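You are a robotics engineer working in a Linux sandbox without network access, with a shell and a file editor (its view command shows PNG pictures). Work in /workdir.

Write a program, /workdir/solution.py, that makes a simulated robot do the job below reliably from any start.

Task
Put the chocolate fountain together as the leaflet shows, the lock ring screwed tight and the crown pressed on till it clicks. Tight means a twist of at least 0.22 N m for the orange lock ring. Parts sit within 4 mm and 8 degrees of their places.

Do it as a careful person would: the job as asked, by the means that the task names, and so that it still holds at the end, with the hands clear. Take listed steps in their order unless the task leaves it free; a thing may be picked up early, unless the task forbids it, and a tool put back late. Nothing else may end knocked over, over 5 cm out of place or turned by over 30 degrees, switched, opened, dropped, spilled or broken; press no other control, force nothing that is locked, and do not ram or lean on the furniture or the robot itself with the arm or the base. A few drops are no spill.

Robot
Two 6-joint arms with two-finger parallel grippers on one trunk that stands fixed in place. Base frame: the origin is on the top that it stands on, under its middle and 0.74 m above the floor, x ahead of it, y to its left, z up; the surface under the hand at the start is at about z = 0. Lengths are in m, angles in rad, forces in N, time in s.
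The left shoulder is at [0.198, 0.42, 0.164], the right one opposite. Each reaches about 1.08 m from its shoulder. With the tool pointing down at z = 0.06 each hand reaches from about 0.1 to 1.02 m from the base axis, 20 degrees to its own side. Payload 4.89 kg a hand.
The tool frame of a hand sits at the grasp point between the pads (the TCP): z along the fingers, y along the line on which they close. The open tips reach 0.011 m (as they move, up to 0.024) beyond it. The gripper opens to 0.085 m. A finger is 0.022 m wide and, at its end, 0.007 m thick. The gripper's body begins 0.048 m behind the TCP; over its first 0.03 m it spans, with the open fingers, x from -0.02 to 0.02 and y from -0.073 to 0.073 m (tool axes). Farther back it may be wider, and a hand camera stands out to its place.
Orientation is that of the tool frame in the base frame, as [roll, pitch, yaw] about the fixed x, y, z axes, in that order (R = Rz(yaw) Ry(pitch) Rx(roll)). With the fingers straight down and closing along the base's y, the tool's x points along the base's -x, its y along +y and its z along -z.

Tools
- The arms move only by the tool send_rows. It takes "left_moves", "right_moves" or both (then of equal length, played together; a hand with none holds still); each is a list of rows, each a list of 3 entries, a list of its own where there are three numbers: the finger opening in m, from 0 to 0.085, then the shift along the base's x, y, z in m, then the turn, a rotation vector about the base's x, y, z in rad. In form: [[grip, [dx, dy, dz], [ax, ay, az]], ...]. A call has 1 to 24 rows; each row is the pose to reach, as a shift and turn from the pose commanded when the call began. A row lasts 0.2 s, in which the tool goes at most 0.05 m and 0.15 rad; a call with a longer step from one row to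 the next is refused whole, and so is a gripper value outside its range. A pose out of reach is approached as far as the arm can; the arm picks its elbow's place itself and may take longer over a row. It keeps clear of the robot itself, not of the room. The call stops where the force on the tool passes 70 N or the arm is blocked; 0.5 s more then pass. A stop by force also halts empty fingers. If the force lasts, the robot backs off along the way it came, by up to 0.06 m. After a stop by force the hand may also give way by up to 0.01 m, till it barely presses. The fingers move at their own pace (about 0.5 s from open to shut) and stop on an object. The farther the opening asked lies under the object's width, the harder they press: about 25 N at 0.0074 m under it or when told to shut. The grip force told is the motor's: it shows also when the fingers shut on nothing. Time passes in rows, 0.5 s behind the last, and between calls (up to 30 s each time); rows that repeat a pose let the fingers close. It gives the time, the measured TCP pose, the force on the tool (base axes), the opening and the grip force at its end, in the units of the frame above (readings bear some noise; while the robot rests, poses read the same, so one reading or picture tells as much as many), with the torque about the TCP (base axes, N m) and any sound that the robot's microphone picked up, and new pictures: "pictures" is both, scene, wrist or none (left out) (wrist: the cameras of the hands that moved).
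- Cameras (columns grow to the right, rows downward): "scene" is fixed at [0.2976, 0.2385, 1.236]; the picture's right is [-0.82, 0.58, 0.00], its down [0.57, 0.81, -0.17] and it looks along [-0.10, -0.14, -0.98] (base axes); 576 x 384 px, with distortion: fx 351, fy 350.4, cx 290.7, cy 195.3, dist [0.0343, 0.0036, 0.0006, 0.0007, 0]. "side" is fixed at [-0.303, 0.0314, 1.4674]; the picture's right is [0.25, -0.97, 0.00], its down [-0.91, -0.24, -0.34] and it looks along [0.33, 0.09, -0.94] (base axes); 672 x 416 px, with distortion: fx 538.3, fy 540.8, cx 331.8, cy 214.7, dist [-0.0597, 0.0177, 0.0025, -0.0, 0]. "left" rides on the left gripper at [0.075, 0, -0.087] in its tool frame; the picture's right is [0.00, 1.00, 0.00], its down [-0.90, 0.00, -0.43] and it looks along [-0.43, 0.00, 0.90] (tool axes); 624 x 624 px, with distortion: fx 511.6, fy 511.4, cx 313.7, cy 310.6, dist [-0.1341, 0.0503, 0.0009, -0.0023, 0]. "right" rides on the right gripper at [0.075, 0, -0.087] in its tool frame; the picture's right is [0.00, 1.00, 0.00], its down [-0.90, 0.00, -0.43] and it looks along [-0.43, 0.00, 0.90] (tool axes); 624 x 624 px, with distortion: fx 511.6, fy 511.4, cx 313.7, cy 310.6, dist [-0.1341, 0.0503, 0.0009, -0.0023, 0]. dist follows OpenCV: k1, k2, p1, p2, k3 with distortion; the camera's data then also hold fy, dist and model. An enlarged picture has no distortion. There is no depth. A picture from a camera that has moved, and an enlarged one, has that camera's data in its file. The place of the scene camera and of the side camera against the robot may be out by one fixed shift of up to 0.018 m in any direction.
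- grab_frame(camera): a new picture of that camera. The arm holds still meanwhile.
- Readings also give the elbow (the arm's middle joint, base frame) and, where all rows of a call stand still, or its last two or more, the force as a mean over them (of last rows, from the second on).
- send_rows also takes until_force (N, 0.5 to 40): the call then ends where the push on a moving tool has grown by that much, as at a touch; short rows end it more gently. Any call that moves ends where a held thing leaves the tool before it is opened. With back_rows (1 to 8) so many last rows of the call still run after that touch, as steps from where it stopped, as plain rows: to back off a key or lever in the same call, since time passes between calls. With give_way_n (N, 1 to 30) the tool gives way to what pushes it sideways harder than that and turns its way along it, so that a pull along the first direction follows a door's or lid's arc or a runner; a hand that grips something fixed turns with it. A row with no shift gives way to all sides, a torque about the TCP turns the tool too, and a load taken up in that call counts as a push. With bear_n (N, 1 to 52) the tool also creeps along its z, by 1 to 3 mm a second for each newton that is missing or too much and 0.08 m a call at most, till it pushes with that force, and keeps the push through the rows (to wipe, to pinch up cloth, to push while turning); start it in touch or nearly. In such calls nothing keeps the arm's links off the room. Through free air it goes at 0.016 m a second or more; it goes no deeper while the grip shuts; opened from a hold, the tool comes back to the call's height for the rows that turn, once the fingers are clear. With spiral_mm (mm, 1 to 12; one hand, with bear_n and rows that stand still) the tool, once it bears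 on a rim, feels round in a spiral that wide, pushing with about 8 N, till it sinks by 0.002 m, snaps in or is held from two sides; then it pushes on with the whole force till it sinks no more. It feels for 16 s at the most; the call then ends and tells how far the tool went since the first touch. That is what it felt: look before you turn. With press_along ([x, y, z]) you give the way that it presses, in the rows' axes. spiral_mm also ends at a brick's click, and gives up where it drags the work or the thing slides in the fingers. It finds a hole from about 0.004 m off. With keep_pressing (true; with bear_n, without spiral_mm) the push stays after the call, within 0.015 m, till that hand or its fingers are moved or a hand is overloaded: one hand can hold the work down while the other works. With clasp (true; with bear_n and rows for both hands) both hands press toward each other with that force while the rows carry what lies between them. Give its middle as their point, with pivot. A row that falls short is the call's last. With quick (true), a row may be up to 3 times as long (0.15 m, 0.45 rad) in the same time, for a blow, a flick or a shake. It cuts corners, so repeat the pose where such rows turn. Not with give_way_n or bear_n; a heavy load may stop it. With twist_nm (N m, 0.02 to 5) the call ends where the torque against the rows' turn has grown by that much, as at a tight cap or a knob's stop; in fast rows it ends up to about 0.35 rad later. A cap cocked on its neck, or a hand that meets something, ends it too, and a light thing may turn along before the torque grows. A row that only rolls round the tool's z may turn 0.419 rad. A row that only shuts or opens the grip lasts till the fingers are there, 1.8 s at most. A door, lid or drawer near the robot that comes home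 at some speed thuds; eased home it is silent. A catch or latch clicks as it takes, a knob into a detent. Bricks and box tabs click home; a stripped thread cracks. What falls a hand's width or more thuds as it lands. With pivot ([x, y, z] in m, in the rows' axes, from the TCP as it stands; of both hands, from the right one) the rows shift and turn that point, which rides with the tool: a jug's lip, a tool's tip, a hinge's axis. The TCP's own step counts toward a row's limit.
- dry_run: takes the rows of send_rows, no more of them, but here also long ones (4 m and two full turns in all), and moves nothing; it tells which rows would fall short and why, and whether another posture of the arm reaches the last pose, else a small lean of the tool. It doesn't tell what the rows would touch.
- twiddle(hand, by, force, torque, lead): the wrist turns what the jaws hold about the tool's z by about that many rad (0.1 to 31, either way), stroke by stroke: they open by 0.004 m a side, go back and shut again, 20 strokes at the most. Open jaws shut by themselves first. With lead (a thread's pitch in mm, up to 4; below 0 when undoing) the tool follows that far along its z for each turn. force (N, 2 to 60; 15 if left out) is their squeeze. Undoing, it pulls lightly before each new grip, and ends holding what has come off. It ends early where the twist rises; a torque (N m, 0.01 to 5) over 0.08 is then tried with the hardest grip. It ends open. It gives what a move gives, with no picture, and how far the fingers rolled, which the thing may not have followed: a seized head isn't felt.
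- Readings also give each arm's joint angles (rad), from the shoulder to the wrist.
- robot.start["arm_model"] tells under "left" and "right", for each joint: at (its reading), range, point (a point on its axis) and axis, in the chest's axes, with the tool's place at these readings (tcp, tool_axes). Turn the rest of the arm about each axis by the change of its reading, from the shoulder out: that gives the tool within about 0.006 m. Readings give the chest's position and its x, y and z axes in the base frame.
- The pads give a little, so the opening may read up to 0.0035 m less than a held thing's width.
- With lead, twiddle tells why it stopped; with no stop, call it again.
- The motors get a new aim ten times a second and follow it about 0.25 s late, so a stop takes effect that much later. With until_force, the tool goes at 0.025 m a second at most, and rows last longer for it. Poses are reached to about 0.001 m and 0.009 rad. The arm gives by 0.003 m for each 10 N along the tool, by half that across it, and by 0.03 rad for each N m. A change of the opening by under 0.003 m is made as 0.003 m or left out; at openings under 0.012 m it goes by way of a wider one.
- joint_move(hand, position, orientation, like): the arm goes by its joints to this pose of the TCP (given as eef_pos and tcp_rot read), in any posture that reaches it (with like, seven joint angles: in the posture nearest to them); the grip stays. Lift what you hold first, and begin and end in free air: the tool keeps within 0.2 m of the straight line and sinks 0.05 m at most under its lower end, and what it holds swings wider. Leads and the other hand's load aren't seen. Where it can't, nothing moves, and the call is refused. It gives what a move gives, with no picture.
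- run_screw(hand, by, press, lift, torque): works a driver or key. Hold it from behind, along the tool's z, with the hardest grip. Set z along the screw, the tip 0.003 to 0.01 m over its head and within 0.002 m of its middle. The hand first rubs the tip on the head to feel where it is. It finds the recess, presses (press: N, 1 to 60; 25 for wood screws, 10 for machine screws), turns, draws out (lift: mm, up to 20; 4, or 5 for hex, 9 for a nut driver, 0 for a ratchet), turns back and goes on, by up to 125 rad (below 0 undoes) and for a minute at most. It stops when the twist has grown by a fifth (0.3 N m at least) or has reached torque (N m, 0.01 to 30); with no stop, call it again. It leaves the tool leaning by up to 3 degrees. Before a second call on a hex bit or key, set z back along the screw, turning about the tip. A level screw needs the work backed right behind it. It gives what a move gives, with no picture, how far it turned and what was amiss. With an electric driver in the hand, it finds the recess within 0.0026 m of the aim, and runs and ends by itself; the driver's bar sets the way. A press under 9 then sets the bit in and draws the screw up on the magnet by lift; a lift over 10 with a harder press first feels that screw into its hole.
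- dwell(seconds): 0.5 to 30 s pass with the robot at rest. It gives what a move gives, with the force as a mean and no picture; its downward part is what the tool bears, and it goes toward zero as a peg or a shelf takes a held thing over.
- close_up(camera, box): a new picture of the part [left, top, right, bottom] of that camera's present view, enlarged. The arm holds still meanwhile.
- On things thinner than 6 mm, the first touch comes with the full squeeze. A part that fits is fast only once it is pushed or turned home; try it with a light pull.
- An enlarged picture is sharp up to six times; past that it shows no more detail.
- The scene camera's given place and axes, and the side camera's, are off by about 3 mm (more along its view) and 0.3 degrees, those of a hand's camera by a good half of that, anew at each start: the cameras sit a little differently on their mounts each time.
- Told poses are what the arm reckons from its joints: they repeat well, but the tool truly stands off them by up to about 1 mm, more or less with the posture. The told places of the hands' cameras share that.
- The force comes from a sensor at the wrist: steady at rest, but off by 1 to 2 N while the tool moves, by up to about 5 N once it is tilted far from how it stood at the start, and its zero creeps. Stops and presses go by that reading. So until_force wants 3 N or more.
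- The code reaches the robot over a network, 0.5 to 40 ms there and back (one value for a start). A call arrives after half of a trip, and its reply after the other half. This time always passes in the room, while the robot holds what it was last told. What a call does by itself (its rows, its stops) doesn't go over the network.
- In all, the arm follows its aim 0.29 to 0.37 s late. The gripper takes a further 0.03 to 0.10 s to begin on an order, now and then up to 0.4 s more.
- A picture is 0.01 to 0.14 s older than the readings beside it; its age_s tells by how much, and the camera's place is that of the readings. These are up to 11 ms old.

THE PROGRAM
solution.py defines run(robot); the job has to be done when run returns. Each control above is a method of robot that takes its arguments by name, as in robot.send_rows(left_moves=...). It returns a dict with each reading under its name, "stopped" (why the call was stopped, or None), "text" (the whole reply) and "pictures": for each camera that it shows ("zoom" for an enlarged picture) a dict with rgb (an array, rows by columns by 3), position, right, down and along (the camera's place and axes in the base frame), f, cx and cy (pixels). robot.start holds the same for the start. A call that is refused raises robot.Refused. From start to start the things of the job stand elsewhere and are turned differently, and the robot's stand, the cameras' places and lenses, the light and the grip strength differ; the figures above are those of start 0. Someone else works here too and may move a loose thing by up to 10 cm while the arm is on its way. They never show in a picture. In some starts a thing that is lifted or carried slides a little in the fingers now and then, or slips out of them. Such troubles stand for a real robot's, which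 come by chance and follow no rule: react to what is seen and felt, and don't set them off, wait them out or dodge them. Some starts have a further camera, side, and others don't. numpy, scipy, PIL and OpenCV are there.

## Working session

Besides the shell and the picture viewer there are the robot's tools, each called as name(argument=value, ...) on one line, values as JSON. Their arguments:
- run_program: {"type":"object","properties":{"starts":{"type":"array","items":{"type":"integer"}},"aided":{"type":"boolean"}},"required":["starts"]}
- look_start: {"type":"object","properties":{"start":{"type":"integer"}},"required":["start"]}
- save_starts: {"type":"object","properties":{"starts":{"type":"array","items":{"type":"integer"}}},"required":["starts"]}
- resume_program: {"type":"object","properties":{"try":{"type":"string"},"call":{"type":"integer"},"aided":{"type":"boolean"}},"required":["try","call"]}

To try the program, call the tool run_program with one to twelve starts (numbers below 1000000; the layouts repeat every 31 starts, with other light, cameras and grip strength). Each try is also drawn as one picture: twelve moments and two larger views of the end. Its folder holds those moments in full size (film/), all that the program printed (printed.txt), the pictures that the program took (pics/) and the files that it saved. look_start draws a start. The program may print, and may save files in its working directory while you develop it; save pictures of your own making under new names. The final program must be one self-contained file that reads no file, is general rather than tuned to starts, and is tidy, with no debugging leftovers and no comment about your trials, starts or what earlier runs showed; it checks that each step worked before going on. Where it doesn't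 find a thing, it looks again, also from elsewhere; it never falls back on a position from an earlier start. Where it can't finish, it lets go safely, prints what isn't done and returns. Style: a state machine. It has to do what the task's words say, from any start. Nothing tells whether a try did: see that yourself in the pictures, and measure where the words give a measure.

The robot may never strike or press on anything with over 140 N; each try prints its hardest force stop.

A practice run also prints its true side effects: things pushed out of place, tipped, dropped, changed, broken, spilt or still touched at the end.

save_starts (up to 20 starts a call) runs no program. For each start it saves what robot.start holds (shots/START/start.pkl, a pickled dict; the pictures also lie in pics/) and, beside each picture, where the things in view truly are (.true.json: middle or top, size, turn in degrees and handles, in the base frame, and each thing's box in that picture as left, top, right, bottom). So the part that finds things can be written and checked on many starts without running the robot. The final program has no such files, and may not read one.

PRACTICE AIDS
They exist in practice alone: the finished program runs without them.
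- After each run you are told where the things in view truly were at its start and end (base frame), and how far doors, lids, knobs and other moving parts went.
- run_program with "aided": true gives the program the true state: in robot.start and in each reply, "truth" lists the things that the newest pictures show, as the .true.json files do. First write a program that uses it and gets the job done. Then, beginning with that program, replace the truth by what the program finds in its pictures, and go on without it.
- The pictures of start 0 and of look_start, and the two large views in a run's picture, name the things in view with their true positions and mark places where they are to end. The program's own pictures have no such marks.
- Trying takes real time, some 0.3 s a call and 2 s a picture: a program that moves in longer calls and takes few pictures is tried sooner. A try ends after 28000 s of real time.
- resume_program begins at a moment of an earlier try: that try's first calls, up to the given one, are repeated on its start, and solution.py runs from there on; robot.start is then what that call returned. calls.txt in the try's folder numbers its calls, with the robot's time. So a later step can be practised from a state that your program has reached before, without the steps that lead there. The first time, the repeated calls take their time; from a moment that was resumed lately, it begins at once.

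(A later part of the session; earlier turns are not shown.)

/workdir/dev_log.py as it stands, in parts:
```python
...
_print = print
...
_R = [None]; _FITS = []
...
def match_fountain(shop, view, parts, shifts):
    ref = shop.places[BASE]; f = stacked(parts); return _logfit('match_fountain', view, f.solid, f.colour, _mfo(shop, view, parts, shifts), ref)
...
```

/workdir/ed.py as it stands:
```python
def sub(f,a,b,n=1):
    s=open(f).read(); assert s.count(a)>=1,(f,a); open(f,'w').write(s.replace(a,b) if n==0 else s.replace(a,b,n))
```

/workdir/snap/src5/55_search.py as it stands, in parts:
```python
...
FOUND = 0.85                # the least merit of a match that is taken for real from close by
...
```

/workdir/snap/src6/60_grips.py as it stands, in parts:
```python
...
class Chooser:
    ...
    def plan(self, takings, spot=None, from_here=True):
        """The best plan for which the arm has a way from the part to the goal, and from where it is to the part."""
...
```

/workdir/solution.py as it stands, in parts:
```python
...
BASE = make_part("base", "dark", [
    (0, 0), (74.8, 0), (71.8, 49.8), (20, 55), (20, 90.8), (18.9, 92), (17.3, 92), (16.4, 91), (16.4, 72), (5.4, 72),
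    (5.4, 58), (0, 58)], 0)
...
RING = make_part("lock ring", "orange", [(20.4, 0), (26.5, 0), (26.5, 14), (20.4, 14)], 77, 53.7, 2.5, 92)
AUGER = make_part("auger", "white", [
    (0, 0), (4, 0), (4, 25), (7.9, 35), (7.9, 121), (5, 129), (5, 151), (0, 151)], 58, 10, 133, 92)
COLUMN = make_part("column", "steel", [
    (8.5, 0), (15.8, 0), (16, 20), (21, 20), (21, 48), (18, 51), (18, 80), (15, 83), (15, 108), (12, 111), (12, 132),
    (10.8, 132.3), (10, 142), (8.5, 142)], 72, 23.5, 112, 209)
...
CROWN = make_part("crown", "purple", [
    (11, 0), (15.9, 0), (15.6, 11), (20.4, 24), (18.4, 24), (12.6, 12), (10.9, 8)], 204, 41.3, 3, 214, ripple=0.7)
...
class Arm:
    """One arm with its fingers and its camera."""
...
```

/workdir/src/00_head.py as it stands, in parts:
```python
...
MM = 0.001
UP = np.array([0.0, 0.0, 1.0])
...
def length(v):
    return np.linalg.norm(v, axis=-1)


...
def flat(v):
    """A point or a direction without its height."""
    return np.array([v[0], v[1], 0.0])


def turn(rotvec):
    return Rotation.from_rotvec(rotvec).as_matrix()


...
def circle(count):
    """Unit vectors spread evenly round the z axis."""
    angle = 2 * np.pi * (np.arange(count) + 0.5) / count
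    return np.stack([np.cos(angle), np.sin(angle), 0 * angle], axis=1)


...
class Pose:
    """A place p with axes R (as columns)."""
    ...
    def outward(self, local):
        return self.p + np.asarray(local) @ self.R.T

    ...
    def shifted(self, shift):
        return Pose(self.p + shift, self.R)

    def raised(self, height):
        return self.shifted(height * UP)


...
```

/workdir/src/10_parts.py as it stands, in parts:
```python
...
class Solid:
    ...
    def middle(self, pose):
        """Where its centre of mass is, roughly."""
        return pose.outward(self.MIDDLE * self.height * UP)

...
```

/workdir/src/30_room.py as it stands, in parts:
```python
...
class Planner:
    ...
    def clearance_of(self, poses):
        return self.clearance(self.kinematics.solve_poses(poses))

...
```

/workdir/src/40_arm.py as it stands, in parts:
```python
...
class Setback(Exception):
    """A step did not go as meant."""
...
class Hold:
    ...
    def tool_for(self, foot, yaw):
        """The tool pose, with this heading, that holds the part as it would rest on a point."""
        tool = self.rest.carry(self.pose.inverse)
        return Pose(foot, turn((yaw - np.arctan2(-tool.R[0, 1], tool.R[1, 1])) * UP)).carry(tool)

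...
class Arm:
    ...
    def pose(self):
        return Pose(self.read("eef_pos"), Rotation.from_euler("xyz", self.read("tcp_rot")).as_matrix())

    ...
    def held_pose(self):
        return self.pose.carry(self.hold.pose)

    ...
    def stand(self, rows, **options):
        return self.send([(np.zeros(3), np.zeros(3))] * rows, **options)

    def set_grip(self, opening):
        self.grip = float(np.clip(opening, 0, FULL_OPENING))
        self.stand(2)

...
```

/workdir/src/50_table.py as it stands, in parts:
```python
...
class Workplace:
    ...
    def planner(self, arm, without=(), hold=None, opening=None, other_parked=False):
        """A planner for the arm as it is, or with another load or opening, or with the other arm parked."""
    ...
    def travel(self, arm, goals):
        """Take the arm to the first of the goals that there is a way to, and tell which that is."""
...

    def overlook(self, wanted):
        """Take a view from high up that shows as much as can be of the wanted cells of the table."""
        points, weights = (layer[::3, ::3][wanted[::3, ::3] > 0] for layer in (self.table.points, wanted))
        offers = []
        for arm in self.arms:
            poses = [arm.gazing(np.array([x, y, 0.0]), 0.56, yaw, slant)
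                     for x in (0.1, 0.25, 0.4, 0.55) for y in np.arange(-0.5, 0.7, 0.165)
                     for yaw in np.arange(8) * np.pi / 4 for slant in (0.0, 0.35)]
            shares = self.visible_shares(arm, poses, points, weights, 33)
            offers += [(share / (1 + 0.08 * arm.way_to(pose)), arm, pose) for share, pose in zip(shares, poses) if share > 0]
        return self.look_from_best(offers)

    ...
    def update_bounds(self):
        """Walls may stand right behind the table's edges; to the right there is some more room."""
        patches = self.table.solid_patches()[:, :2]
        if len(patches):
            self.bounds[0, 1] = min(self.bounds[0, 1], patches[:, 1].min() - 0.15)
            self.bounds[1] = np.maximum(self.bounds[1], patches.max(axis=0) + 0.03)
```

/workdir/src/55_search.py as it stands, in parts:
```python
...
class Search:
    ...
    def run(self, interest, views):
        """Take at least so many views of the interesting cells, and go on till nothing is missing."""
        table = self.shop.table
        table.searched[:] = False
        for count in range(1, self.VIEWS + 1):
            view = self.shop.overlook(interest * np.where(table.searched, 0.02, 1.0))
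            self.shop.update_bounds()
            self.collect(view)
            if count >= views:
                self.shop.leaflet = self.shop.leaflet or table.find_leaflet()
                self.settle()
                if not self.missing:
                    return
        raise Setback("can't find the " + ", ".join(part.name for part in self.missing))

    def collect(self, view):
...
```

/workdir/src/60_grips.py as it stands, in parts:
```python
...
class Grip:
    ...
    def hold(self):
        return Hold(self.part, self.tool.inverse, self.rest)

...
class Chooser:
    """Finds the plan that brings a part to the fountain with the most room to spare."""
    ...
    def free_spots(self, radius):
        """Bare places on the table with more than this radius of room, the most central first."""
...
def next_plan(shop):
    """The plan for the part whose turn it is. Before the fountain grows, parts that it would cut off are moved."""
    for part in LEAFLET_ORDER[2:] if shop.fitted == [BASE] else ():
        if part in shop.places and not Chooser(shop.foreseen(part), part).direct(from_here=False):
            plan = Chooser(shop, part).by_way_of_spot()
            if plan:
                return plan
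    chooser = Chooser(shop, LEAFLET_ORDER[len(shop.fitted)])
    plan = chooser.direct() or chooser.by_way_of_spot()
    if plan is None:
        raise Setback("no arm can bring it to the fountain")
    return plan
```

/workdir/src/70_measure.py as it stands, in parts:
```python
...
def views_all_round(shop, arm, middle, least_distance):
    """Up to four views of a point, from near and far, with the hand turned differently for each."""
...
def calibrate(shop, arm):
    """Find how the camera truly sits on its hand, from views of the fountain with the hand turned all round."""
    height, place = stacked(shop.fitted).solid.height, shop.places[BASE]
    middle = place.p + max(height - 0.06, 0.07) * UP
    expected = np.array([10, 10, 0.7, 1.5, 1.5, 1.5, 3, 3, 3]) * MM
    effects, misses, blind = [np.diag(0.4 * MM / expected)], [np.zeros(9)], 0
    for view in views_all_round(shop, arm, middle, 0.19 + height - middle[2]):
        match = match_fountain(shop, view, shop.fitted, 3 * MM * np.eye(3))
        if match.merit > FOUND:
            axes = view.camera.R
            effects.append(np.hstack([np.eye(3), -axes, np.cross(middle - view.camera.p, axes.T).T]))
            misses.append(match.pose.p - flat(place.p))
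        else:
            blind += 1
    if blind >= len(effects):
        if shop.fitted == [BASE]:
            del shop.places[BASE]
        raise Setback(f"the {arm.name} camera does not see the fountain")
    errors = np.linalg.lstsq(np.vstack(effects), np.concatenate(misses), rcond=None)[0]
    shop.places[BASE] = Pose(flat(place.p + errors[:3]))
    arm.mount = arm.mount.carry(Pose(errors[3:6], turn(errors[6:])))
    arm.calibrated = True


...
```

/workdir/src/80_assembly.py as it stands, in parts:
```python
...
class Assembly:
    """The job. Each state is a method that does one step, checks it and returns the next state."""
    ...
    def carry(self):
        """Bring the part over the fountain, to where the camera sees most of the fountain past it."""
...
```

```bash
cd /workdir; cat > /tmp/e1.py <<'EOF'
from ed import sub
f='src/50_table.py'
sub(f,'''    def overlook(self, wanted):
        """Take a view from high up that shows as much as can be of the wanted cells of the table."""''','''    def overlook(self, wanted, earlier):
        """Take a view from high up that shows much of the wanted cells of the table, from elsewhere than the earlier."""''')
sub(f,'''                     for yaw in np.arange(8) * np.pi / 4 for slant in (0.0, 0.35)]
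''','''                     for yaw in np.arange(8) * np.pi / 4 for slant in (0.0, 0.35)]
            poses = [pose for pose in poses if all(length(pose.outward(arm.mount.p) - eye) > 0.08 for eye in earlier)]
''')
f='src/55_search.py'
sub(f,'''        for count in range(1, self.VIEWS + 1):
            view = self.shop.overlook(interest * np.where(table.searched, 0.02, 1.0))
            self.shop.update_bounds()
            self.collect(view)
            if count >= views:
''','''        eyes = []
        while len(eyes) < self.VIEWS:
            view = self.shop.overlook(interest * np.where(table.searched, 0.02, 1.0), eyes)
            eyes.append(view.camera.p)
            self.shop.update_bounds()
            self.collect(view)
            if len(eyes) >= views:
''')
f='src/60_grips.py'
sub(f,'''    if plan is None:
        raise Setback("no arm can bring it to the fountain")
''','''    if plan is None:
        del shop.places[chooser.part]
        raise Setback("no arm can bring it to the fountain from where it was seen")
''')
f='src/70_measure.py'
sub(f,'''    effects, misses, blind = [np.diag(0.4 * MM / expected)], [np.zeros(9)], 0
    for view in views_all_round(shop, arm, middle, 0.19 + height - middle[2]):
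        match = match_fountain(shop, view, shop.fitted, 3 * MM * np.eye(3))
        if match.merit > FOUND:
            axes = view.camera.R
            effects.append(np.hstack([np.eye(3), -axes, np.cross(middle - view.camera.p, axes.T).T]))
            misses.append(match.pose.p - flat(place.p))
        else:
            blind += 1
    if blind >= len(effects):
        if shop.fitted == [BASE]:
            del shop.places[BASE]
        raise Setback(f"the {arm.name} camera does not see the fountain")
    errors''','''    sightings = [(view.camera, match_fountain(shop, view, shop.fitted, 3 * MM * np.eye(3)))
                 for view in views_all_round(shop, arm, middle, 0.19 + height - middle[2])]
    good = [(camera, match) for camera, match in sightings if match.merit > FOUND]
    if 2 * len(good) < len(sightings):
        if shop.fitted == [BASE]:
            del shop.places[BASE]
        raise Setback(f"the {arm.name} camera does not see the fountain")
    effects, misses = [np.diag(0.4 * MM / expected)], [np.zeros(9)]
    for camera, match in good:
        effects.append(np.hstack([np.eye(3), -camera.R, np.cross(middle - camera.p, camera.R.T).T]))
        misses.append(match.pose.p - flat(place.p))
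    errors''')
sub(f,'''    """Find how the camera truly sits on its hand, from views of the fountain with the hand turned all round."""
''','''    """Find how the camera truly sits on its hand, from views of the fountain with the hand turned all round.

    The unknown errors are those of the fountain's place, of the camera's place and of the camera's axes.
    """
''')
EOF
python3 /tmp/e1.py
cat > dev_fault.py <<'EOF'


# ======== fault injection (dev only)
_FA = {}
def _once(key):
    if key in _FA.get('todo', ()): _FA['todo'].remove(key); _print('INJECT', key, 'call', _R[0].n); return True
_grasp = Assembly.grasp
def _grasp2(self):
    nxt = _grasp(self); arm, part, rng = self.arm, self.part, _FA['rng']
    if _once('drop ' + part.name):
        shop = self.shop; here = arm.held_pose.p; ch = Chooser(shop, part)
        spots = ch.free_spots(0.05); spot = spots[np.argmin(length(spots - flat(here)))]
        lo, hi = {AUGER: (0.1, 0.3), COLUMN: (0.1, 0.4), CROWN: (0.8, 1.2), RING: (0.9, 1.2)}.get(part, (0, 0.1))
        goals = []
        for _ in range(200):
            tool = arm.hold.tool_for(np.zeros(3), rng.uniform(0, 6.3)); R = turn(rng.choice([-1, 1]) * rng.uniform(lo, hi) * tool.R[:, 1])
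            goals.append(Pose(spot + rng.uniform(.06, .14) * UP, R).carry(tool))
        goals = [g for g, c in zip(goals, shop.planner(arm).clearance_of(goals)) if c > 0.01][:10]
        try: shop.travel(arm, goals)
        except Setback: _print('no way to drop'); return nxt
        arm.set_grip(self.plan.grip.opening); arm.stand(3); arm.set_grip(0)
        raise Setback('injected slip')
    return nxt
_grasp2.__name__ = 'grasp'; Assembly.grasp = _grasp2
_feel = Arm.feel
def _feel2(self, pose, speed, force):
    if force == 12 and _once('no click'): return True
    return _feel(self, pose, speed, force)
Arm.feel = _feel2
_insert = Assembly.insert
def _insert2(self):
    if _once('off ' + self.part.name):
        self.shop.places[BASE] = self.shop.places[BASE].shifted(3.5 * MM * circle(7)[_FA['rng'].integers(7)])
    return _insert(self)
_insert2.__name__ = 'insert'; Assembly.insert = _insert2
_inspect = Assembly.inspect
def _inspect2(self):
    part = self.part; nxt = _inspect(self)
    if part in self.shop.fitted:
        if part is RING and _once('loosen'): self.shop.fitted.pop(); self.secured = True; self.last_seen = self.shop.places[BASE]; return self.loosen
        if _once('astray ' + part.name):
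            self.shop.fitted.pop(); self.shop.places[part] = self.last_seen = self.shop.places[BASE].raised(part.seat); raise Setback('injected astray')
    return nxt
_inspect2.__name__ = 'inspect'; Assembly.inspect = _inspect2
_run2 = run
def run(robot):
    _FA['rng'] = rng = np.random.default_rng(int(robot.start['pictures']['left']['rgb'].sum()))
    _FA['todo'] = FAULTS(rng); _print(_FA['todo']); _run2(robot)
EOF
cat > /tmp/f.py <<'EOF'
def FAULTS(rng): return ['drop auger', 'drop crown'] + [['no click'], ['loosen'], ['drop lock ring'], ['drop column']][rng.integers(4)]
EOF
./build.sh dev_log.py dev_fault.py /tmp/f.py; export OMP_NUM_THREADS=1; timeout 560 python3 t_plan.py > /tmp/plan.txt; sort -n /tmp/plan.txt | cut -c1-200
```

```text
2197 solution.py
 0 | bas l-18 | loc l-28 | aug l +9 | col l+20 | lar l-37 | med l -9 | sma r-18 | cro l -9 20s 
 1 | bas l -9 | loc l-18 | aug l +9 | col r +0 | lar r-37 | med r -9 | sma r-28 | cro l-18 20s 
 2 | bas l-18 | loc l -9 | aug l +9 | col l +9 | lar l-37 | med l -9 | sma r-18 | cro l -9 19s 
 3 | bas l-18 | loc l -9 | aug l +9 | col l+20 | lar r-37 | med r -9 | sma r-28 | cro r -9 19s 
 4 | bas l -9 | loc l-18 | aug l +9 | col l +9 | lar r-37 | med r -9 | sma r-18 | cro r -9 18s 
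 5 | bas l-18 | loc l -9 | aug l +9 | col l +9 | lar l-37 | med l -9 | sma r-28 | cro r -9 19s 
 6 | bas l -9 | loc l-18 | aug l +9 | col l +9 | lar l-37 | med l -9 | sma r-18 | cro r -9 18s 
 7 | bas l -9 | loc l-28 | aug l +9 | col l +9 | lar r-37 | med r -9 | sma r-28 | cro l -9 17s 
 8 | bas l -9 | loc l-37 | aug l +0 | col l +9 | lar l-37 | med l -9 | sma l -9 | cro l -9 18s 
 9 | bas l-18 | loc l -9 | aug l +9 | col l +9 | lar l-37 | med l -9 | sma r -9 | cro r -9 18s 
10 | loc l-28 via [0.4  0.15] | bas l-18 | loc l -9 | aug l +9 | col l+20 | lar l-37 | med l -9 | sma r -9 b-5 | cro r -9 b-5 26s 
11 | bas l -9 | loc l-37 | aug l +9 | col l +9 | lar r-37 | med r -9 | sma r-18 | cro l -9 19s 
12 | bas l -9 | loc l-28 | aug l +9 | col l +9 | lar l-37 | med l -9 | sma r -9 | cro l-18 18s 
13 | bas l-28 | loc l-28 | aug l +9 | col l +9 | lar l-37 | med l -9 | sma r-18 | cro r -9 19s 
14 | bas l -9 | loc l -9 | aug l +9 | col l +9 | lar l-37 | med l -9 | sma r -9 | cro l -9 19s 
15 | bas l -9 | loc l -9 | aug l +9 | col l +9 | lar l-37 | med l -9 | sma r -9 | cro r -9 20s 
16 | bas r -9 | loc l -9 | aug l +9 | col l +9 | lar r-37 | med r-18 | sma r -9 | cro r-18 18s 
17 | bas l -9 | loc l-28 | aug l +9 | col l +9 | lar l-37 | med l -9 | sma l -9 | cro l -9 18s 
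18 | col r+60 1.0/0.0 via [0.5 0. ] | bas r -9 | loc r -9 | aug r +9 | col r +9 | lar r-37 | med r -9 | sma r-18 | cro l-28 23s 
19 | bas l -9 | loc l-18 | aug l +9 | col l +9 | lar l-37 | med l -9 | sma r-28 | cro l-28 19s 
20 | bas l -9 | loc l -9 | aug l +9 | col l +9 | lar l-37 | med l -9 | sma r-18 | cro r -9 19s 
21 | bas l -9 | loc l -9 | aug l +9 | col l +9 | lar l-37 | med l -9 | sma r -9 | cro r -9 19s 
22 | bas l -9 | loc l -9 | aug l +9 | col l +9 | lar l-37 | med l -9 | sma r -9 | cro l -9 19s 
23 | bas l-18 | loc l-28 | aug l +9 | col l +9 | lar l-37 | med l -9 | sma r -9 | cro r -9 19s 
24 | bas l -9 | loc l -9 | aug l +9 | col l +0 | lar l-37 | med l-18 | sma r-28 | cro l-18 19s 
25 | bas l -9 | loc l-18 | aug l +9 | col l +9 | lar l-37 | med l -9 | sma r-28 | cro l -9 19s 
26 | bas l -9 | loc l-37 | aug l +9 | col l +9 | lar l-37 | med l -9 | sma r -9 | cro r -9 19s 
27 | bas l-18 | loc l-37 | aug l +9 | col l +9 | lar l-37 | med l -9 | sma r-18 | cro l -9 17s 
28 | bas l-18 | loc l -9 | aug l +9 | col l +9 | lar l-37 | med l -9 | sma r -9 | cro r -9 19s 
29 | loc l-37 via [0.45 0.  ] | cro l-18 via [0.25 0.15] | bas l -9 | loc l -9 | aug l +9 | col l +9 | lar l-37 | med l -9 | sma r-28 b35 | cro r -9 b35 48s 
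30 | bas l -9 | loc l -9 | aug l +9 | col l +9 | lar l-37 | med l -9 | sma l -9 | cro l -9 18s 
```

run_program(starts=[1,2,3,4,5,6,7,9], aided=true)

```text
start 1: the program ran to its end; ended at 256 s after 109 calls; force stops 0; side effects: none; picture: runs/024_start1/film.png
truly, at the start (base frame, m): fountain base middle [0.238, 0.095, 0.046], turned 60.0 degrees; fountain basin middle [0.344, 0.343, 0.016], turned 153.0 degrees; white auger middle [0.479, -0.062, 0.082], turned -86.0 degrees; fountain column middle [0.259, -0.238, 0.071], turned 139.0 degrees; large tier middle [0.213, -0.122, 0.018], turned -91.0 degrees; medium tier middle [0.365, -0.346, 0.017], turned 174.0 degrees; small tier middle [0.062, -0.275, 0.015], turned -16.0 degrees; orange lock ring middle [0.198, 0.55, 0.007], turned 44.0 degrees; purple crown middle [0.078, 0.235, 0.012], turned 20.0 degrees; milk pan middle [0.63, -0.46, 0.049], turned -90.0 degrees; leaflet middle [0.643, 0.143, 0.133], turned -95.0 degrees; drying block middle [0.476, -0.026, 0.015], turned -86.0 degrees
truly, at the end (base frame, m): fountain base middle [0.238, 0.095, 0.046], turned 60.0 degrees; fountain basin middle [0.237, 0.095, 0.071], turned 106.0 degrees; white auger middle [0.479, -0.062, 0.082], turned -86.0 degrees; fountain column middle [0.259, -0.238, 0.071], turned 139.0 degrees; large tier middle [0.213, -0.122, 0.018], turned -91.0 degrees; medium tier middle [0.365, -0.346, 0.017], turned 174.0 degrees; small tier middle [0.062, -0.275, 0.015], turned -16.0 degrees; orange lock ring middle [0.172, 0.464, 0.007], turned 40.0 degrees; purple crown middle [0.078, 0.235, 0.012], turned 20.0 degrees
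['drop auger', 'drop crown', 'drop lock ring']
basin: fitted, -0.1 mm and 0.1 degrees off its seat
lock ring: it is not where it was
lock ring: the left arm fell short of its aim
lock ring: the left arm fell short of its aim
lock ring: the left arm fell short of its aim
lock ring: the left arm fell short of its aim
lock ring: the left arm fell short of its aim
lock ring: the left arm fell short of its aim
lock ring: the left arm fell short of its aim
lock ring: the left arm fell short of its aim
lock ring: the left arm fell short of its aim
lock ring: the left arm fell short of its aim
lock ring: the left arm fell short of its aim
Not done: lock ring, auger, column, large tier, medium tier, small tier, crown

start 2: the program ran to its end; ended at 586 s after 170 calls; force stops 2, the hardest at 70 N; side effects: fountain leaflet is still touched; picture: runs/024_start2/film.png
truly, at the start (base frame, m): fountain base middle [0.283, 0.055, 0.046], turned -95.0 degrees; fountain basin middle [0.053, 0.217, 0.016], turned 127.0 degrees; white auger middle [0.388, -0.153, 0.082], turned -98.0 degrees; fountain column middle [0.399, 0.235, 0.071], turned 121.0 degrees; large tier middle [0.233, -0.141, 0.018], turned -94.0 degrees; medium tier middle [0.458, -0.318, 0.017], turned -31.0 degrees; small tier middle [0.253, -0.344, 0.015], turned 18.0 degrees; orange lock ring middle [0.327, 0.351, 0.007], turned -168.0 degrees; purple crown middle [0.389, 0.549, 0.012], turned 147.0 degrees; milk pan middle [0.63, -0.46, 0.049], turned -90.0 degrees; leaflet middle [0.588, 0.14, 0.133], turned -79.0 degrees; drying block middle [0.393, -0.118, 0.015], turned -98.0 degrees
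truly, at the end (base frame, m): fountain base middle [0.281, 0.057, 0.046], turned -104.0 degrees; fountain basin middle [0.281, 0.057, 0.071], turned 132.0 degrees; white auger middle [0.441, 0.055, 0.008], turned -165.0 degrees; fountain column middle [0.163, 0.263, 0.019], turned -69.0 degrees; large tier middle [0.233, -0.141, 0.018], turned -94.0 degrees; medium tier middle [0.458, -0.318, 0.017], turned -31.0 degrees; small tier middle [0.253, -0.344, 0.015], turned 18.0 degrees; orange lock ring middle [0.281, 0.057, 0.084], turned -92.0 degrees; purple crown middle [0.438, 0.681, 0.012], turned 97.0 degrees; leaflet middle [0.283, 0.497, 0.058], turned -86.0 degrees
['drop auger', 'drop crown', 'loosen']
basin: fitted, +0.4 mm and 0.0 degrees off its seat
lock ring: fitted, -0.1 mm and 0.7 degrees off its seat
INJECT loosen call 66
lock ring: it is tight above its seat
lock ring: fitted, -0.2 mm and 0.7 degrees off its seat
INJECT drop auger call 92
auger: injected slip
auger: the left arm fell short of its aim
auger: it is not where it was
auger: it can't be made out in the hand
auger: it can't be made out in the hand
auger: it can't be made out in the hand
auger: it can't be made out in the hand
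auger: it can't be made out in the hand
auger: it can't be made out in the hand
!! 156 {'the left upper arm leant on something, up to 29 N': '', 'stops so far': '1, the hardest at 70 N'}
auger: the left arm was stopped: stopped in row 5 (left hand): the force on the tool passed its limit at 70 N (the readings are from after the stop); the commanded pose is now the measured one
!! 160 {'the left upper arm leant on something, up to 28 N': '', 'stops so far': '2, the hardest at 70 N'}
auger: the left arm was stopped: stopped in row 5 (left hand): the force on the tool passed its limit at 70 N (the readings are from after the stop); the commanded pose is now the measured one
Not done: auger, column, large tier, medium tier, small tier, crown

start 3: the program ran to its end; ended at 480 s after 185 calls; force stops 0; side effects: none; picture: runs/024_start3/film.png
truly, at the start (base frame, m): fountain base middle [0.314, -0.042, 0.046], turned -52.0 degrees; fountain basin middle [0.111, 0.209, 0.016], turned 57.0 degrees; white auger middle [0.439, -0.349, 0.082], turned -95.0 degrees; fountain column middle [0.11, -0.187, 0.071], turned 61.0 degrees; large tier middle [0.303, -0.285, 0.018], turned -170.0 degrees; medium tier middle [0.409, -0.497, 0.017], turned 110.0 degrees; small tier middle [0.224, -0.477, 0.015], turned -60.0 degrees; orange lock ring middle [0.415, 0.243, 0.007], turned -85.0 degrees; purple crown middle [0.465, -0.069, 0.012], turned 6.0 degrees; milk pan middle [0.68, -0.61, 0.049], turned -90.0 degrees; leaflet middle [0.665, -0.021, 0.133], turned -82.0 degrees; drying block middle [0.443, -0.314, 0.015], turned -95.0 degrees
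truly, at the end (base frame, m): fountain base middle [0.314, -0.042, 0.046], turned -54.0 degrees; fountain basin middle [0.314, -0.042, 0.071], turned 55.0 degrees; white auger middle [0.491, -0.286, 0.008], turned 0.0 degrees; fountain column middle [0.11, -0.187, 0.071], turned 61.0 degrees; large tier middle [0.303, -0.285, 0.018], turned -170.0 degrees; medium tier middle [0.409, -0.497, 0.017], turned 110.0 degrees; small tier middle [0.224, -0.477, 0.015], turned -60.0 degrees; orange lock ring middle [0.314, -0.042, 0.084], turned -144.0 degrees; purple crown middle [0.465, -0.069, 0.012], turned 6.0 degrees
['drop auger', 'drop crown', 'no click']
basin: fitted, +0.9 mm and 0.2 degrees off its seat
lock ring: fitted, +0.3 mm and 0.5 degrees off its seat
INJECT drop auger call 73
auger: injected slip
auger: the left arm fell short of its aim
auger: it has moved
auger: it has moved
auger: it has moved
auger: it has moved
auger: it is not where it was
auger: it has moved
auger: it has moved
auger: it is not where it was
auger: it has moved
Not done: auger, column, large tier, medium tier, small tier, crown

start 4: the program ran to its end; ended at 531 s after 205 calls; force stops 0; side effects: none; picture: runs/024_start4/film.png
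truly, at the start (base frame, m): fountain base middle [0.284, 0.05, 0.046], turned -56.0 degrees; fountain basin middle [0.288, 0.27, 0.016], turned -174.0 degrees; white auger middle [0.414, -0.244, 0.082], turned -83.0 degrees; fountain column middle [0.463, -0.337, 0.071], turned 141.0 degrees; large tier middle [0.273, -0.225, 0.018], turned 101.0 degrees; medium tier middle [0.362, -0.46, 0.017], turned 128.0 degrees; small tier middle [0.06, -0.205, 0.015], turned 125.0 degrees; orange lock ring middle [0.074, 0.2, 0.007], turned 36.0 degrees; purple crown middle [0.489, 0.231, 0.012], turned 29.0 degrees; leaflet middle [0.587, -0.066, 0.133], turned -83.0 degrees; milk pan middle [0.63, -0.56, 0.049], turned -90.0 degrees; drying block middle [0.41, -0.209, 0.015], turned -83.0 degrees
truly, at the end (base frame, m): fountain base middle [0.284, 0.051, 0.046], turned -57.0 degrees; fountain basin middle [0.284, 0.051, 0.071], turned 154.0 degrees; white auger middle [0.284, 0.051, 0.134], turned -140.0 degrees; fountain column middle [0.489, -0.444, 0.019], turned -154.0 degrees; large tier middle [0.273, -0.225, 0.018], turned 101.0 degrees; medium tier middle [0.362, -0.46, 0.017], turned 128.0 degrees; small tier middle [0.06, -0.205, 0.015], turned 125.0 degrees; orange lock ring middle [0.284, 0.051, 0.084], turned 40.0 degrees; purple crown middle [0.489, 0.231, 0.012], turned 29.0 degrees; milk pan middle [0.631, -0.56, 0.049], turned -90.0 degrees
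['drop auger', 'drop crown', 'drop column']
basin: fitted, -0.4 mm and 0.1 degrees off its seat
lock ring: fitted, -0.8 mm and 0.4 degrees off its seat
INJECT drop auger call 74
auger: injected slip
auger: the left arm fell short of its aim
auger: the left arm fell short of its aim
auger: the left arm fell short of its aim
auger: the left arm fell short of its aim
auger: the left arm fell short of its aim
auger: it can't be made out in the hand
auger: fitted, -1.4 mm and 0.1 degrees off its seat
INJECT drop column call 123
column: injected slip
column: the fingers touched something on their way down
column: the fingers touched something on their way down
column: the fingers touched something on their way down
column: the fingers touched something on their way down
column: the fingers touched something on their way down
column: the fingers touched something on their way down
column: the fingers touched something on their way down
column: the fingers touched something on their way down
column: the fingers touched something on their way down
column: the fingers touched something on their way down
Not done: column, large tier, medium tier, small tier, crown

start 5: the program ran to its end; ended at 617 s after 241 calls; force stops 0; side effects: none; picture: runs/024_start5/film.png
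truly, at the start (base frame, m): fountain base middle [0.203, -0.004, 0.046], turned -69.0 degrees; fountain basin middle [0.125, 0.221, 0.016], turned -20.0 degrees; white auger middle [0.448, -0.246, 0.082], turned -98.0 degrees; fountain column middle [0.435, -0.005, 0.071], turned 178.0 degrees; large tier middle [0.28, -0.188, 0.018], turned 1.0 degrees; medium tier middle [0.41, -0.369, 0.017], turned 136.0 degrees; small tier middle [0.228, -0.404, 0.015], turned -175.0 degrees; orange lock ring middle [0.446, 0.278, 0.007], turned -11.0 degrees; purple crown middle [0.438, 0.074, 0.012], turned 86.0 degrees; milk pan middle [0.63, -0.56, 0.049], turned -90.0 degrees; leaflet middle [0.638, -0.086, 0.133], turned -88.0 degrees; drying block middle [0.453, -0.21, 0.015], turned -98.0 degrees
truly, at the end (base frame, m): fountain base middle [0.203, -0.004, 0.046], turned -73.0 degrees; fountain basin middle [0.203, -0.003, 0.071], turned -39.0 degrees; white auger middle [0.203, -0.003, 0.134], turned 135.0 degrees; fountain column middle [0.203, -0.003, 0.143], turned 171.0 degrees; large tier middle [0.217, -0.211, 0.018], turned 0.0 degrees; medium tier middle [0.41, -0.369, 0.017], turned 136.0 degrees; small tier middle [0.228, -0.404, 0.015], turned -175.0 degrees; orange lock ring middle [0.203, -0.004, 0.084], turned -50.0 degrees; purple crown middle [0.438, 0.074, 0.012], turned 86.0 degrees; milk pan middle [0.63, -0.56, 0.049], turned -90.0 degrees
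['drop auger', 'drop crown', 'drop lock ring']
basin: fitted, -0.4 mm and 0.1 degrees off its seat
INJECT drop lock ring call 50
lock ring: injected slip
lock ring: fitted, -0.8 mm and 0.7 degrees off its seat
INJECT drop auger call 97
auger: injected slip
auger: no camera gets to where it is needed
auger: the fingers shut to 15 mm
auger: it has moved
auger: it has moved
auger: fitted, -0.6 mm and 6.4 degrees off its seat
column: the left arm was stopped: stopped in row 7 (left hand): the held thing left the tool; the commanded pose is now the measured one
column: fitted, -0.3 mm and 0.2 degrees off its seat
large tier: it is not where it was
large tier: the left arm fell short of its aim
large tier: the left arm fell short of its aim
large tier: the left arm fell short of its aim
large tier: the left arm fell short of its aim
large tier: the left arm fell short of its aim
large tier: the left arm fell short of its aim
large tier: the left arm fell short of its aim
large tier: the left arm fell short of its aim
large tier: the left arm fell short of its aim
large tier: the left arm fell short of its aim
Not done: large tier, medium tier, small tier, crown

start 6: the program ran to its end; ended at 704 s after 261 calls; force stops 0; side effects: none; picture: runs/024_start6/film.png
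truly, at the start (base frame, m): fountain base middle [0.355, 0.194, 0.046], turned -103.0 degrees; fountain basin middle [0.355, 0.503, 0.016], turned -137.0 degrees; white auger middle [0.465, -0.087, 0.082], turned -106.0 degrees; fountain column middle [0.49, -0.196, 0.071], turned -129.0 degrees; large tier middle [0.252, -0.013, 0.018], turned -62.0 degrees; medium tier middle [0.368, -0.231, 0.017], turned 168.0 degrees; small tier middle [0.126, -0.228, 0.015], turned -8.0 degrees; orange lock ring middle [0.129, 0.248, 0.007], turned 166.0 degrees; purple crown middle [0.491, 0.339, 0.012], turned -6.0 degrees; leaflet middle [0.657, 0.029, 0.133], turned -96.0 degrees; drying block middle [0.475, -0.052, 0.015], turned -106.0 degrees; milk pan middle [0.68, -0.41, 0.049], turned -90.0 degrees
truly, at the end (base frame, m): fountain base middle [0.355, 0.194, 0.046], turned -105.0 degrees; fountain basin middle [0.355, 0.194, 0.071], turned 161.0 degrees; white auger middle [0.355, 0.194, 0.134], turned -28.0 degrees; fountain column middle [0.355, 0.194, 0.143], turned -103.0 degrees; large tier middle [0.354, 0.194, 0.121], turned -32.0 degrees; medium tier middle [0.355, 0.194, 0.155], turned -139.0 degrees; small tier middle [0.355, 0.194, 0.184], turned 8.0 degrees; orange lock ring middle [0.355, 0.194, 0.084], turned -91.0 degrees; purple crown middle [0.355, 0.194, 0.216], turned 138.0 degrees
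['drop auger', 'drop crown', 'drop lock ring']
basin: fitted, -0.5 mm and 0.2 degrees off its seat
INJECT drop lock ring call 47
lock ring: injected slip
lock ring: fitted, -1.0 mm and 0.9 degrees off its seat
INJECT drop auger call 93
auger: injected slip
auger: the fingers touched something on their way down
auger: fitted, -0.6 mm and 0.1 degrees off its seat
column: fitted, +0.3 mm and 0.3 degrees off its seat
large tier: fitted, -0.0 mm and 1.2 degrees off its seat
medium tier: fitted, +0.0 mm and 0.6 degrees off its seat
small tier: fitted, +0.3 mm and 0.4 degrees off its seat
INJECT drop crown call 224
crown: injected slip
crown: fitted, +0.2 mm and 0.2 degrees off its seat
The fountain is put together.

start 7: the program ran to its end; ended at 617 s after 180 calls; force stops 0; side effects: none; picture: runs/024_start7/film.png
truly, at the start (base frame, m): fountain base middle [0.282, -0.031, 0.046], turned -96.0 degrees; fountain basin middle [0.233, 0.219, 0.016], turned -149.0 degrees; white auger middle [0.446, -0.267, 0.082], turned -91.0 degrees; fountain column middle [0.416, 0.068, 0.071], turned -81.0 degrees; large tier middle [0.228, -0.209, 0.018], turned -82.0 degrees; medium tier middle [0.383, -0.429, 0.017], turned -168.0 degrees; small tier middle [0.188, -0.358, 0.015], turned -40.0 degrees; orange lock ring middle [0.243, 0.428, 0.007], turned 78.0 degrees; purple crown middle [0.433, 0.349, 0.012], turned -105.0 degrees; milk pan middle [0.63, -0.56, 0.049], turned -90.0 degrees; leaflet middle [0.616, 0.008, 0.133], turned -89.0 degrees; drying block middle [0.446, -0.231, 0.015], turned -91.0 degrees
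truly, at the end (base frame, m): fountain base middle [0.281, -0.03, 0.046], turned -106.0 degrees; fountain basin middle [0.282, -0.03, 0.071], turned 172.0 degrees; white auger middle [0.393, 0.118, 0.008], turned -3.0 degrees; fountain column middle [0.416, 0.068, 0.071], turned -81.0 degrees; large tier middle [0.228, -0.209, 0.018], turned -82.0 degrees; medium tier middle [0.383, -0.43, 0.017], turned -169.0 degrees; small tier middle [0.188, -0.358, 0.015], turned -40.0 degrees; orange lock ring middle [0.281, -0.03, 0.084], turned 126.0 degrees; purple crown middle [0.433, 0.349, 0.012], turned -105.0 degrees; milk pan middle [0.63, -0.56, 0.049], turned -90.0 degrees
['drop auger', 'drop crown', 'loosen']
basin: fitted, +0.6 mm and 0.3 degrees off its seat
lock ring: fitted, -0.3 mm and 0.5 degrees off its seat
INJECT loosen call 67
lock ring: it is tight above its seat
lock ring: fitted, -0.4 mm and 0.5 degrees off its seat
INJECT drop auger call 94
auger: injected slip
auger: it is not where it was
auger: it is not where it was
auger: it can't be made out in the hand
auger: it can't be made out in the hand
auger: it can't be made out in the hand
auger: it can't be made out in the hand
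auger: it can't be made out in the hand
auger: it can't be made out in the hand
auger: it can't be made out in the hand
auger: it can't be made out in the hand
auger: it can't be made out in the hand
Not done: auger, column, large tier, medium tier, small tier, crown

start 9: the program ran to its end; ended at 490 s after 159 calls; force stops 0; side effects: none; picture: runs/024_start9/film.png
truly, at the start (base frame, m): fountain base middle [0.326, 0.129, 0.046], turned 153.0 degrees; fountain basin middle [0.266, 0.401, 0.016], turned -147.0 degrees; white auger middle [0.472, -0.126, 0.082], turned -107.0 degrees; fountain column middle [0.483, 0.281, 0.071], turned 44.0 degrees; large tier middle [0.331, -0.075, 0.018], turned -114.0 degrees; medium tier middle [0.43, -0.283, 0.017], turned 124.0 degrees; small tier middle [0.151, -0.191, 0.015], turned 63.0 degrees; orange lock ring middle [0.516, 0.447, 0.007], turned -50.0 degrees; purple crown middle [0.498, 0.081, 0.012], turned 60.0 degrees; leaflet middle [0.676, 0.239, 0.133], turned -88.0 degrees; milk pan middle [0.68, -0.41, 0.049], turned -90.0 degrees; drying block middle [0.483, -0.092, 0.015], turned -107.0 degrees
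truly, at the end (base frame, m): fountain base middle [0.326, 0.129, 0.046], turned 150.0 degrees; fountain basin middle [0.326, 0.129, 0.071], turned 150.0 degrees; white auger middle [0.438, -0.224, 0.008], turned 64.0 degrees; fountain column middle [0.483, 0.281, 0.071], turned 44.0 degrees; large tier middle [0.331, -0.075, 0.018], turned -114.0 degrees; medium tier middle [0.43, -0.283, 0.017], turned 124.0 degrees; small tier middle [0.151, -0.191, 0.015], turned 63.0 degrees; orange lock ring middle [0.326, 0.129, 0.084], turned -68.0 degrees; purple crown middle [0.498, 0.081, 0.012], turned 60.0 degrees
['drop auger', 'drop crown', 'drop lock ring']
basin: fitted, +0.4 mm and 0.1 degrees off its seat
INJECT drop lock ring call 47
lock ring: injected slip
lock ring: fitted, -0.4 mm and 0.6 degrees off its seat
INJECT drop auger call 92
auger: injected slip
auger: no arm can bring it to the fountain from where it was seen
auger: no arm can bring it to the fountain from where it was seen
auger: no arm can bring it to the fountain from where it was seen
auger: no arm can bring it to the fountain from where it was seen
auger: no arm can bring it to the fountain from where it was seen
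auger: no arm can bring it to the fountain from where it was seen
auger: no arm can bring it to the fountain from where it was seen
auger: no arm can bring it to the fountain from where it was seen
auger: no arm can bring it to the fountain from where it was seen
auger: no arm can bring it to the fountain from where it was seen
Not done: auger, column, large tier, medium tier, small tier, crown
```

```bash
cd /workdir; cat lg.sh; grep -n -A45 "not where it was" runs/024_start1/log.txt | cut -c1-420 | head -70
```

```text
#!/bin/bash
# lg.sh run 'state regex' : raw calls within matching states
awk -v pat="$2" '/^==/{on=($0~pat)} on' runs/$1/log.txt | sed -E "s/\{'until_force': ([0-9]+)\}/uf\1/; s/the force on the tool changed by as much as was asked.*/TOUCH/; s/\{'pictures': 'wrist'\}/PIC/" | cut -c1-${3:-190}
93:PRINT lock ring: it is not where it was
94-== recover lock ring t=173.6 call=59 cpu=44 
95-  60 t=174.8  l2 [78,[0.0,0.0,0.0]]  -> [200.6,552.0,25.5] [3.138,-0.316,-2.62] F[0.0,-0.3,-0.5] M[0.04,0.03,0.0] w0.0781 g0.0  
96-  61 t=176.8  l7 [78,[0.0,0.0,85.0]]  -> [200.3,551.8,109.8] [3.138,-0.314,-2.62] F[-0.1,0.5,-1.2] M[-0.07,0.05,-0.01] w0.0781 g0.1  
97-== search lock ring t=176.8 call=61 cpu=44 
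98-  62 t=182.3  l21 [78,[87.2,64.7,347.2]]  -> [287.7,616.6,457.1] [-3.14,-0.216,2.356] F[-1.3,-1.1,0.8] M[0.15,-0.2,-0.04] w0.0781 g0.2  
99-  63 t=183.1  l1 [78,[0.0,0.0,0.0]] {'pictures': 'wrist'} -> [287.6,616.5,457.1] [-3.141,-0.215,2.358] F[-1.9,-1.0,0.8] M[0.14,-0.28,-0.06] w0.0781 g0.0  
100-   places {'medium tier': [362, -345, 0], 'large tier': [211, -120, 0], 'base': [238, 96, 0], 'column': [257, -237, 0], 'crown': [79, 236, 0], 'auger': [476, -61, 6], 'small tier': [64, -277, 0], 'lock ring': [173, 464, 0]} leaflet (array([0.55, 0.16, 0.  ]), array([ 0.99, -0.1 ])) bounds [[-1.0, -0.77], [0.78, 0.79]]
101-== choose lock ring t=183.1 call=63 cpu=45 
102-== approach lock ring t=183.1 call=63 cpu=46 left tilt -42 gap 0.012 at [0.181 0.464 0.025] spot None
103-  64 t=187.4  l12 [78,[-106.7,-152.4,-347.2]]  -> [180.9,464.2,110.5] [3.138,-0.74,-3.136] F[-3.4,0.4,0.5] M[-0.03,-0.39,0.02] w0.0781 g0.1  
104-  65 t=188.2  l1 [78,[0.0,0.0,0.0]] {'pictures': 'wrist'} -> [180.9,464.2,110.3] [3.14,-0.738,-3.138] F[-3.3,-0.1,0.7] M[0.04,-0.41,-0.03] w0.0781 g0.1  
105-   fit#18 locate_resting lock ring e=0.90 c=1.00 d=0.22 p=[171.8 464.2   0.1] moved=[-1.   0.1  0.1] lean=0.0 true_err [-0.2  0.2  0.1] tilt 0
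106-== reach lock ring t=188.2 call=65 cpu=46 
107-  66 t=189.8  l5 [78,[-1.0,-0.0,-53.4]]  -> [180.1,464.1,75.6] [3.14,-0.735,3.138] F[-2.0,0.4,0.7] M[-0.01,-0.28,0.03] w0.0781 g0.1  {'left hand out of reach, approached as far as the arm can': "row 4 (row 4: the arm would meet the robot's body; short by 0.012 m and 0.0 rad)"}
108-   !! 66 {'left hand out of reach, approached as far as the arm can': "row 4 (row 4: the arm would meet the robot's body; short by 0.012 m and 0.0 rad)"} [-0.641, -0.3, 0.0, 2.583, 1.658, 1.986, -0.508]
109-PRINT lock ring: the left arm fell short of its aim
110-== recover lock ring t=189.8 call=66 cpu=46 
111-  67 t=190.9  l2 [78,[0.0,0.0,0.0]]  -> [180.0,464.1,75.6] [3.14,-0.735,3.138] F[-1.7,0.5,0.7] M[-0.01,-0.26,0.04] w0.0781 g0.0  
112-  68 t=192.9  l7 [78,[0.0,0.0,85.0]]  -> [179.6,463.5,160.5] [3.14,-0.733,3.138] F[-1.8,0.0,0.2] M[0.02,-0.2,-0.03] w0.0781 g0.0  
113-== choose lock ring t=192.9 call=68 cpu=46 
114-== approach lock ring t=192.9 call=68 cpu=47 left tilt -42 gap 0.012 at [0.18  0.464 0.025] spot None
115-  69 t=195.4  l4 [78,[0.3,0.7,-50.6]]  -> [179.9,465.0,110.1] [-3.131,-0.735,3.14] F[-2.0,-0.3,-0.2] M[0.06,-0.2,-0.03] w0.0781 g0.0  
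116-  70 t=196.3  l1 [78,[0.0,0.0,0.0]] {'pictures': 'wrist'} -> [179.9,465.0,110.2] [-3.131,-0.733,3.14] F[-1.9,-0.1,-0.1] M[0.04,-0.19,-0.01] w0.0781 g0.0  
117-   fit#19 locate_resting lock ring e=0.86 c=1.00 d=0.22 p=[171.9 464.2   0.1] moved=[0.1 0.  0. ] lean=0.0 true_err [-0.1  0.2  0.1] tilt 0
118-== reach lock ring t=196.3 call=70 cpu=47 
119-  71 t=197.9  l5 [78,[0.1,-0.8,-53.3]]  -> [180.2,464.3,76.1] [3.14,-0.729,3.14] F[-1.7,-0.1,0.4] M[0.03,-0.22,-0.02] w0.0781 g0.1  {'left hand out of reach, approached as far as the arm can': "row 4 (row 4: the arm would meet the robot's body; short by 0.012 m and 0.0 rad)"}
120-   !! 71 {'left hand out of reach, approached as far as the arm can': "row 4 (row 4: the arm would meet the robot's body; short by 0.012 m and 0.0 rad)"} [-0.642, -0.305, 0.0, 2.585, 1.658, 1.984, -0.511]
121-PRINT lock ring: the left arm fell short of its aim
122-== recover lock ring t=197.9 call=71 cpu=47 
123-  72 t=198.9  l2 [78,[0.0,0.0,0.0]]  -> [180.1,464.3,76.2] [3.14,-0.729,3.14] F[-1.5,-0.2,0.8] M[0.03,-0.23,-0.03] w0.0781 g0.1  
124-  73 t=201.0  l7 [78,[0.0,0.0,85.0]]  -> [179.6,464.3,161.7] [3.14,-0.728,3.14] F[-2.5,0.4,-0.1] M[-0.02,-0.26,0.01] w0.0781 g0.1  
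125-== choose lock ring t=201.0 call=73 cpu=47 
126-== approach lock ring t=201.0 call=73 cpu=48 left tilt -42 gap 0.012 at [0.18  0.464 0.025] spot None
127-  74 t=203.3  l4 [78,[0.4,-0.1,-51.8]]  -> [180.3,463.4,109.8] [3.14,-0.738,-3.14] F[-2.2,0.1,1.2] M[0.01,-0.35,0.0] w0.0781 g0.2  
128-  75 t=204.2  l1 [78,[0.0,0.0,0.0]] {'pictures': 'wrist'} -> [180.3,463.4,109.8] [3.14,-0.737,-3.14] F[-1.7,0.0,1.0] M[0.02,-0.27,-0.03] w0.0781 g0.1  
129-   fit#20 locate_resting lock ring e=0.88 c=1.00 d=0.22 p=[171.9 464.1   0. ] moved=[ 0.  -0.1 -0. ] lean=0.0 true_err [-0.1  0.1  0. ] tilt 0
130-== reach lock ring t=204.2 call=75 cpu=48 
131-  76 t=205.7  l5 [78,[-0.3,0.7,-52.9]]  -> [180.3,464.8,75.5] [3.14,-0.737,-3.14] F[-1.9,0.1,0.5] M[0.01,-0.24,0.01] w0.0781 g0.0  {'left hand out of reach, approached as far as the arm can': "row 4 (row 4: the arm would meet the robot's body; short by 0.012 m and 0.0 rad)"}
132-   !! 76 {'left hand out of reach, approached as far as the arm can': "row 4 (row 4: the arm would meet the robot's body; short by 0.012 m and 0.0 rad)"} [-0.642, -0.297, 0.0, 2.581, 1.658, 1.986, -0.506]
133-PRINT lock ring: the left arm fell short of its aim
134-== recover lock ring t=205.7 call=76 cpu=48 
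135-  77 t=206.8  l2 [78,[0.0,0.0,0.0]]  -> [180.2,464.8,75.6] [3.14,-0.737,-3.14] F[-1.6,0.2,0.4] M[0.01,-0.21,0.01] w0.0781 g0.0  
136-  78 t=208.8  l7 [78,[0.0,0.0,85.0]]  -> [179.8,464.3,160.6] [3.14,-0.737,-3.14] F[-1.8,-0.7,-0.7] M[0.1,-0.11,-0.1] w0.0781 g0.1  
137-== choose lock ring t=208.8 call=78 cpu=48 
138-== approach lock ring t=208.8 call=78 cpu=49 left tilt -42 gap 0.012 at [0.18  0.464 0.025] spot None
```

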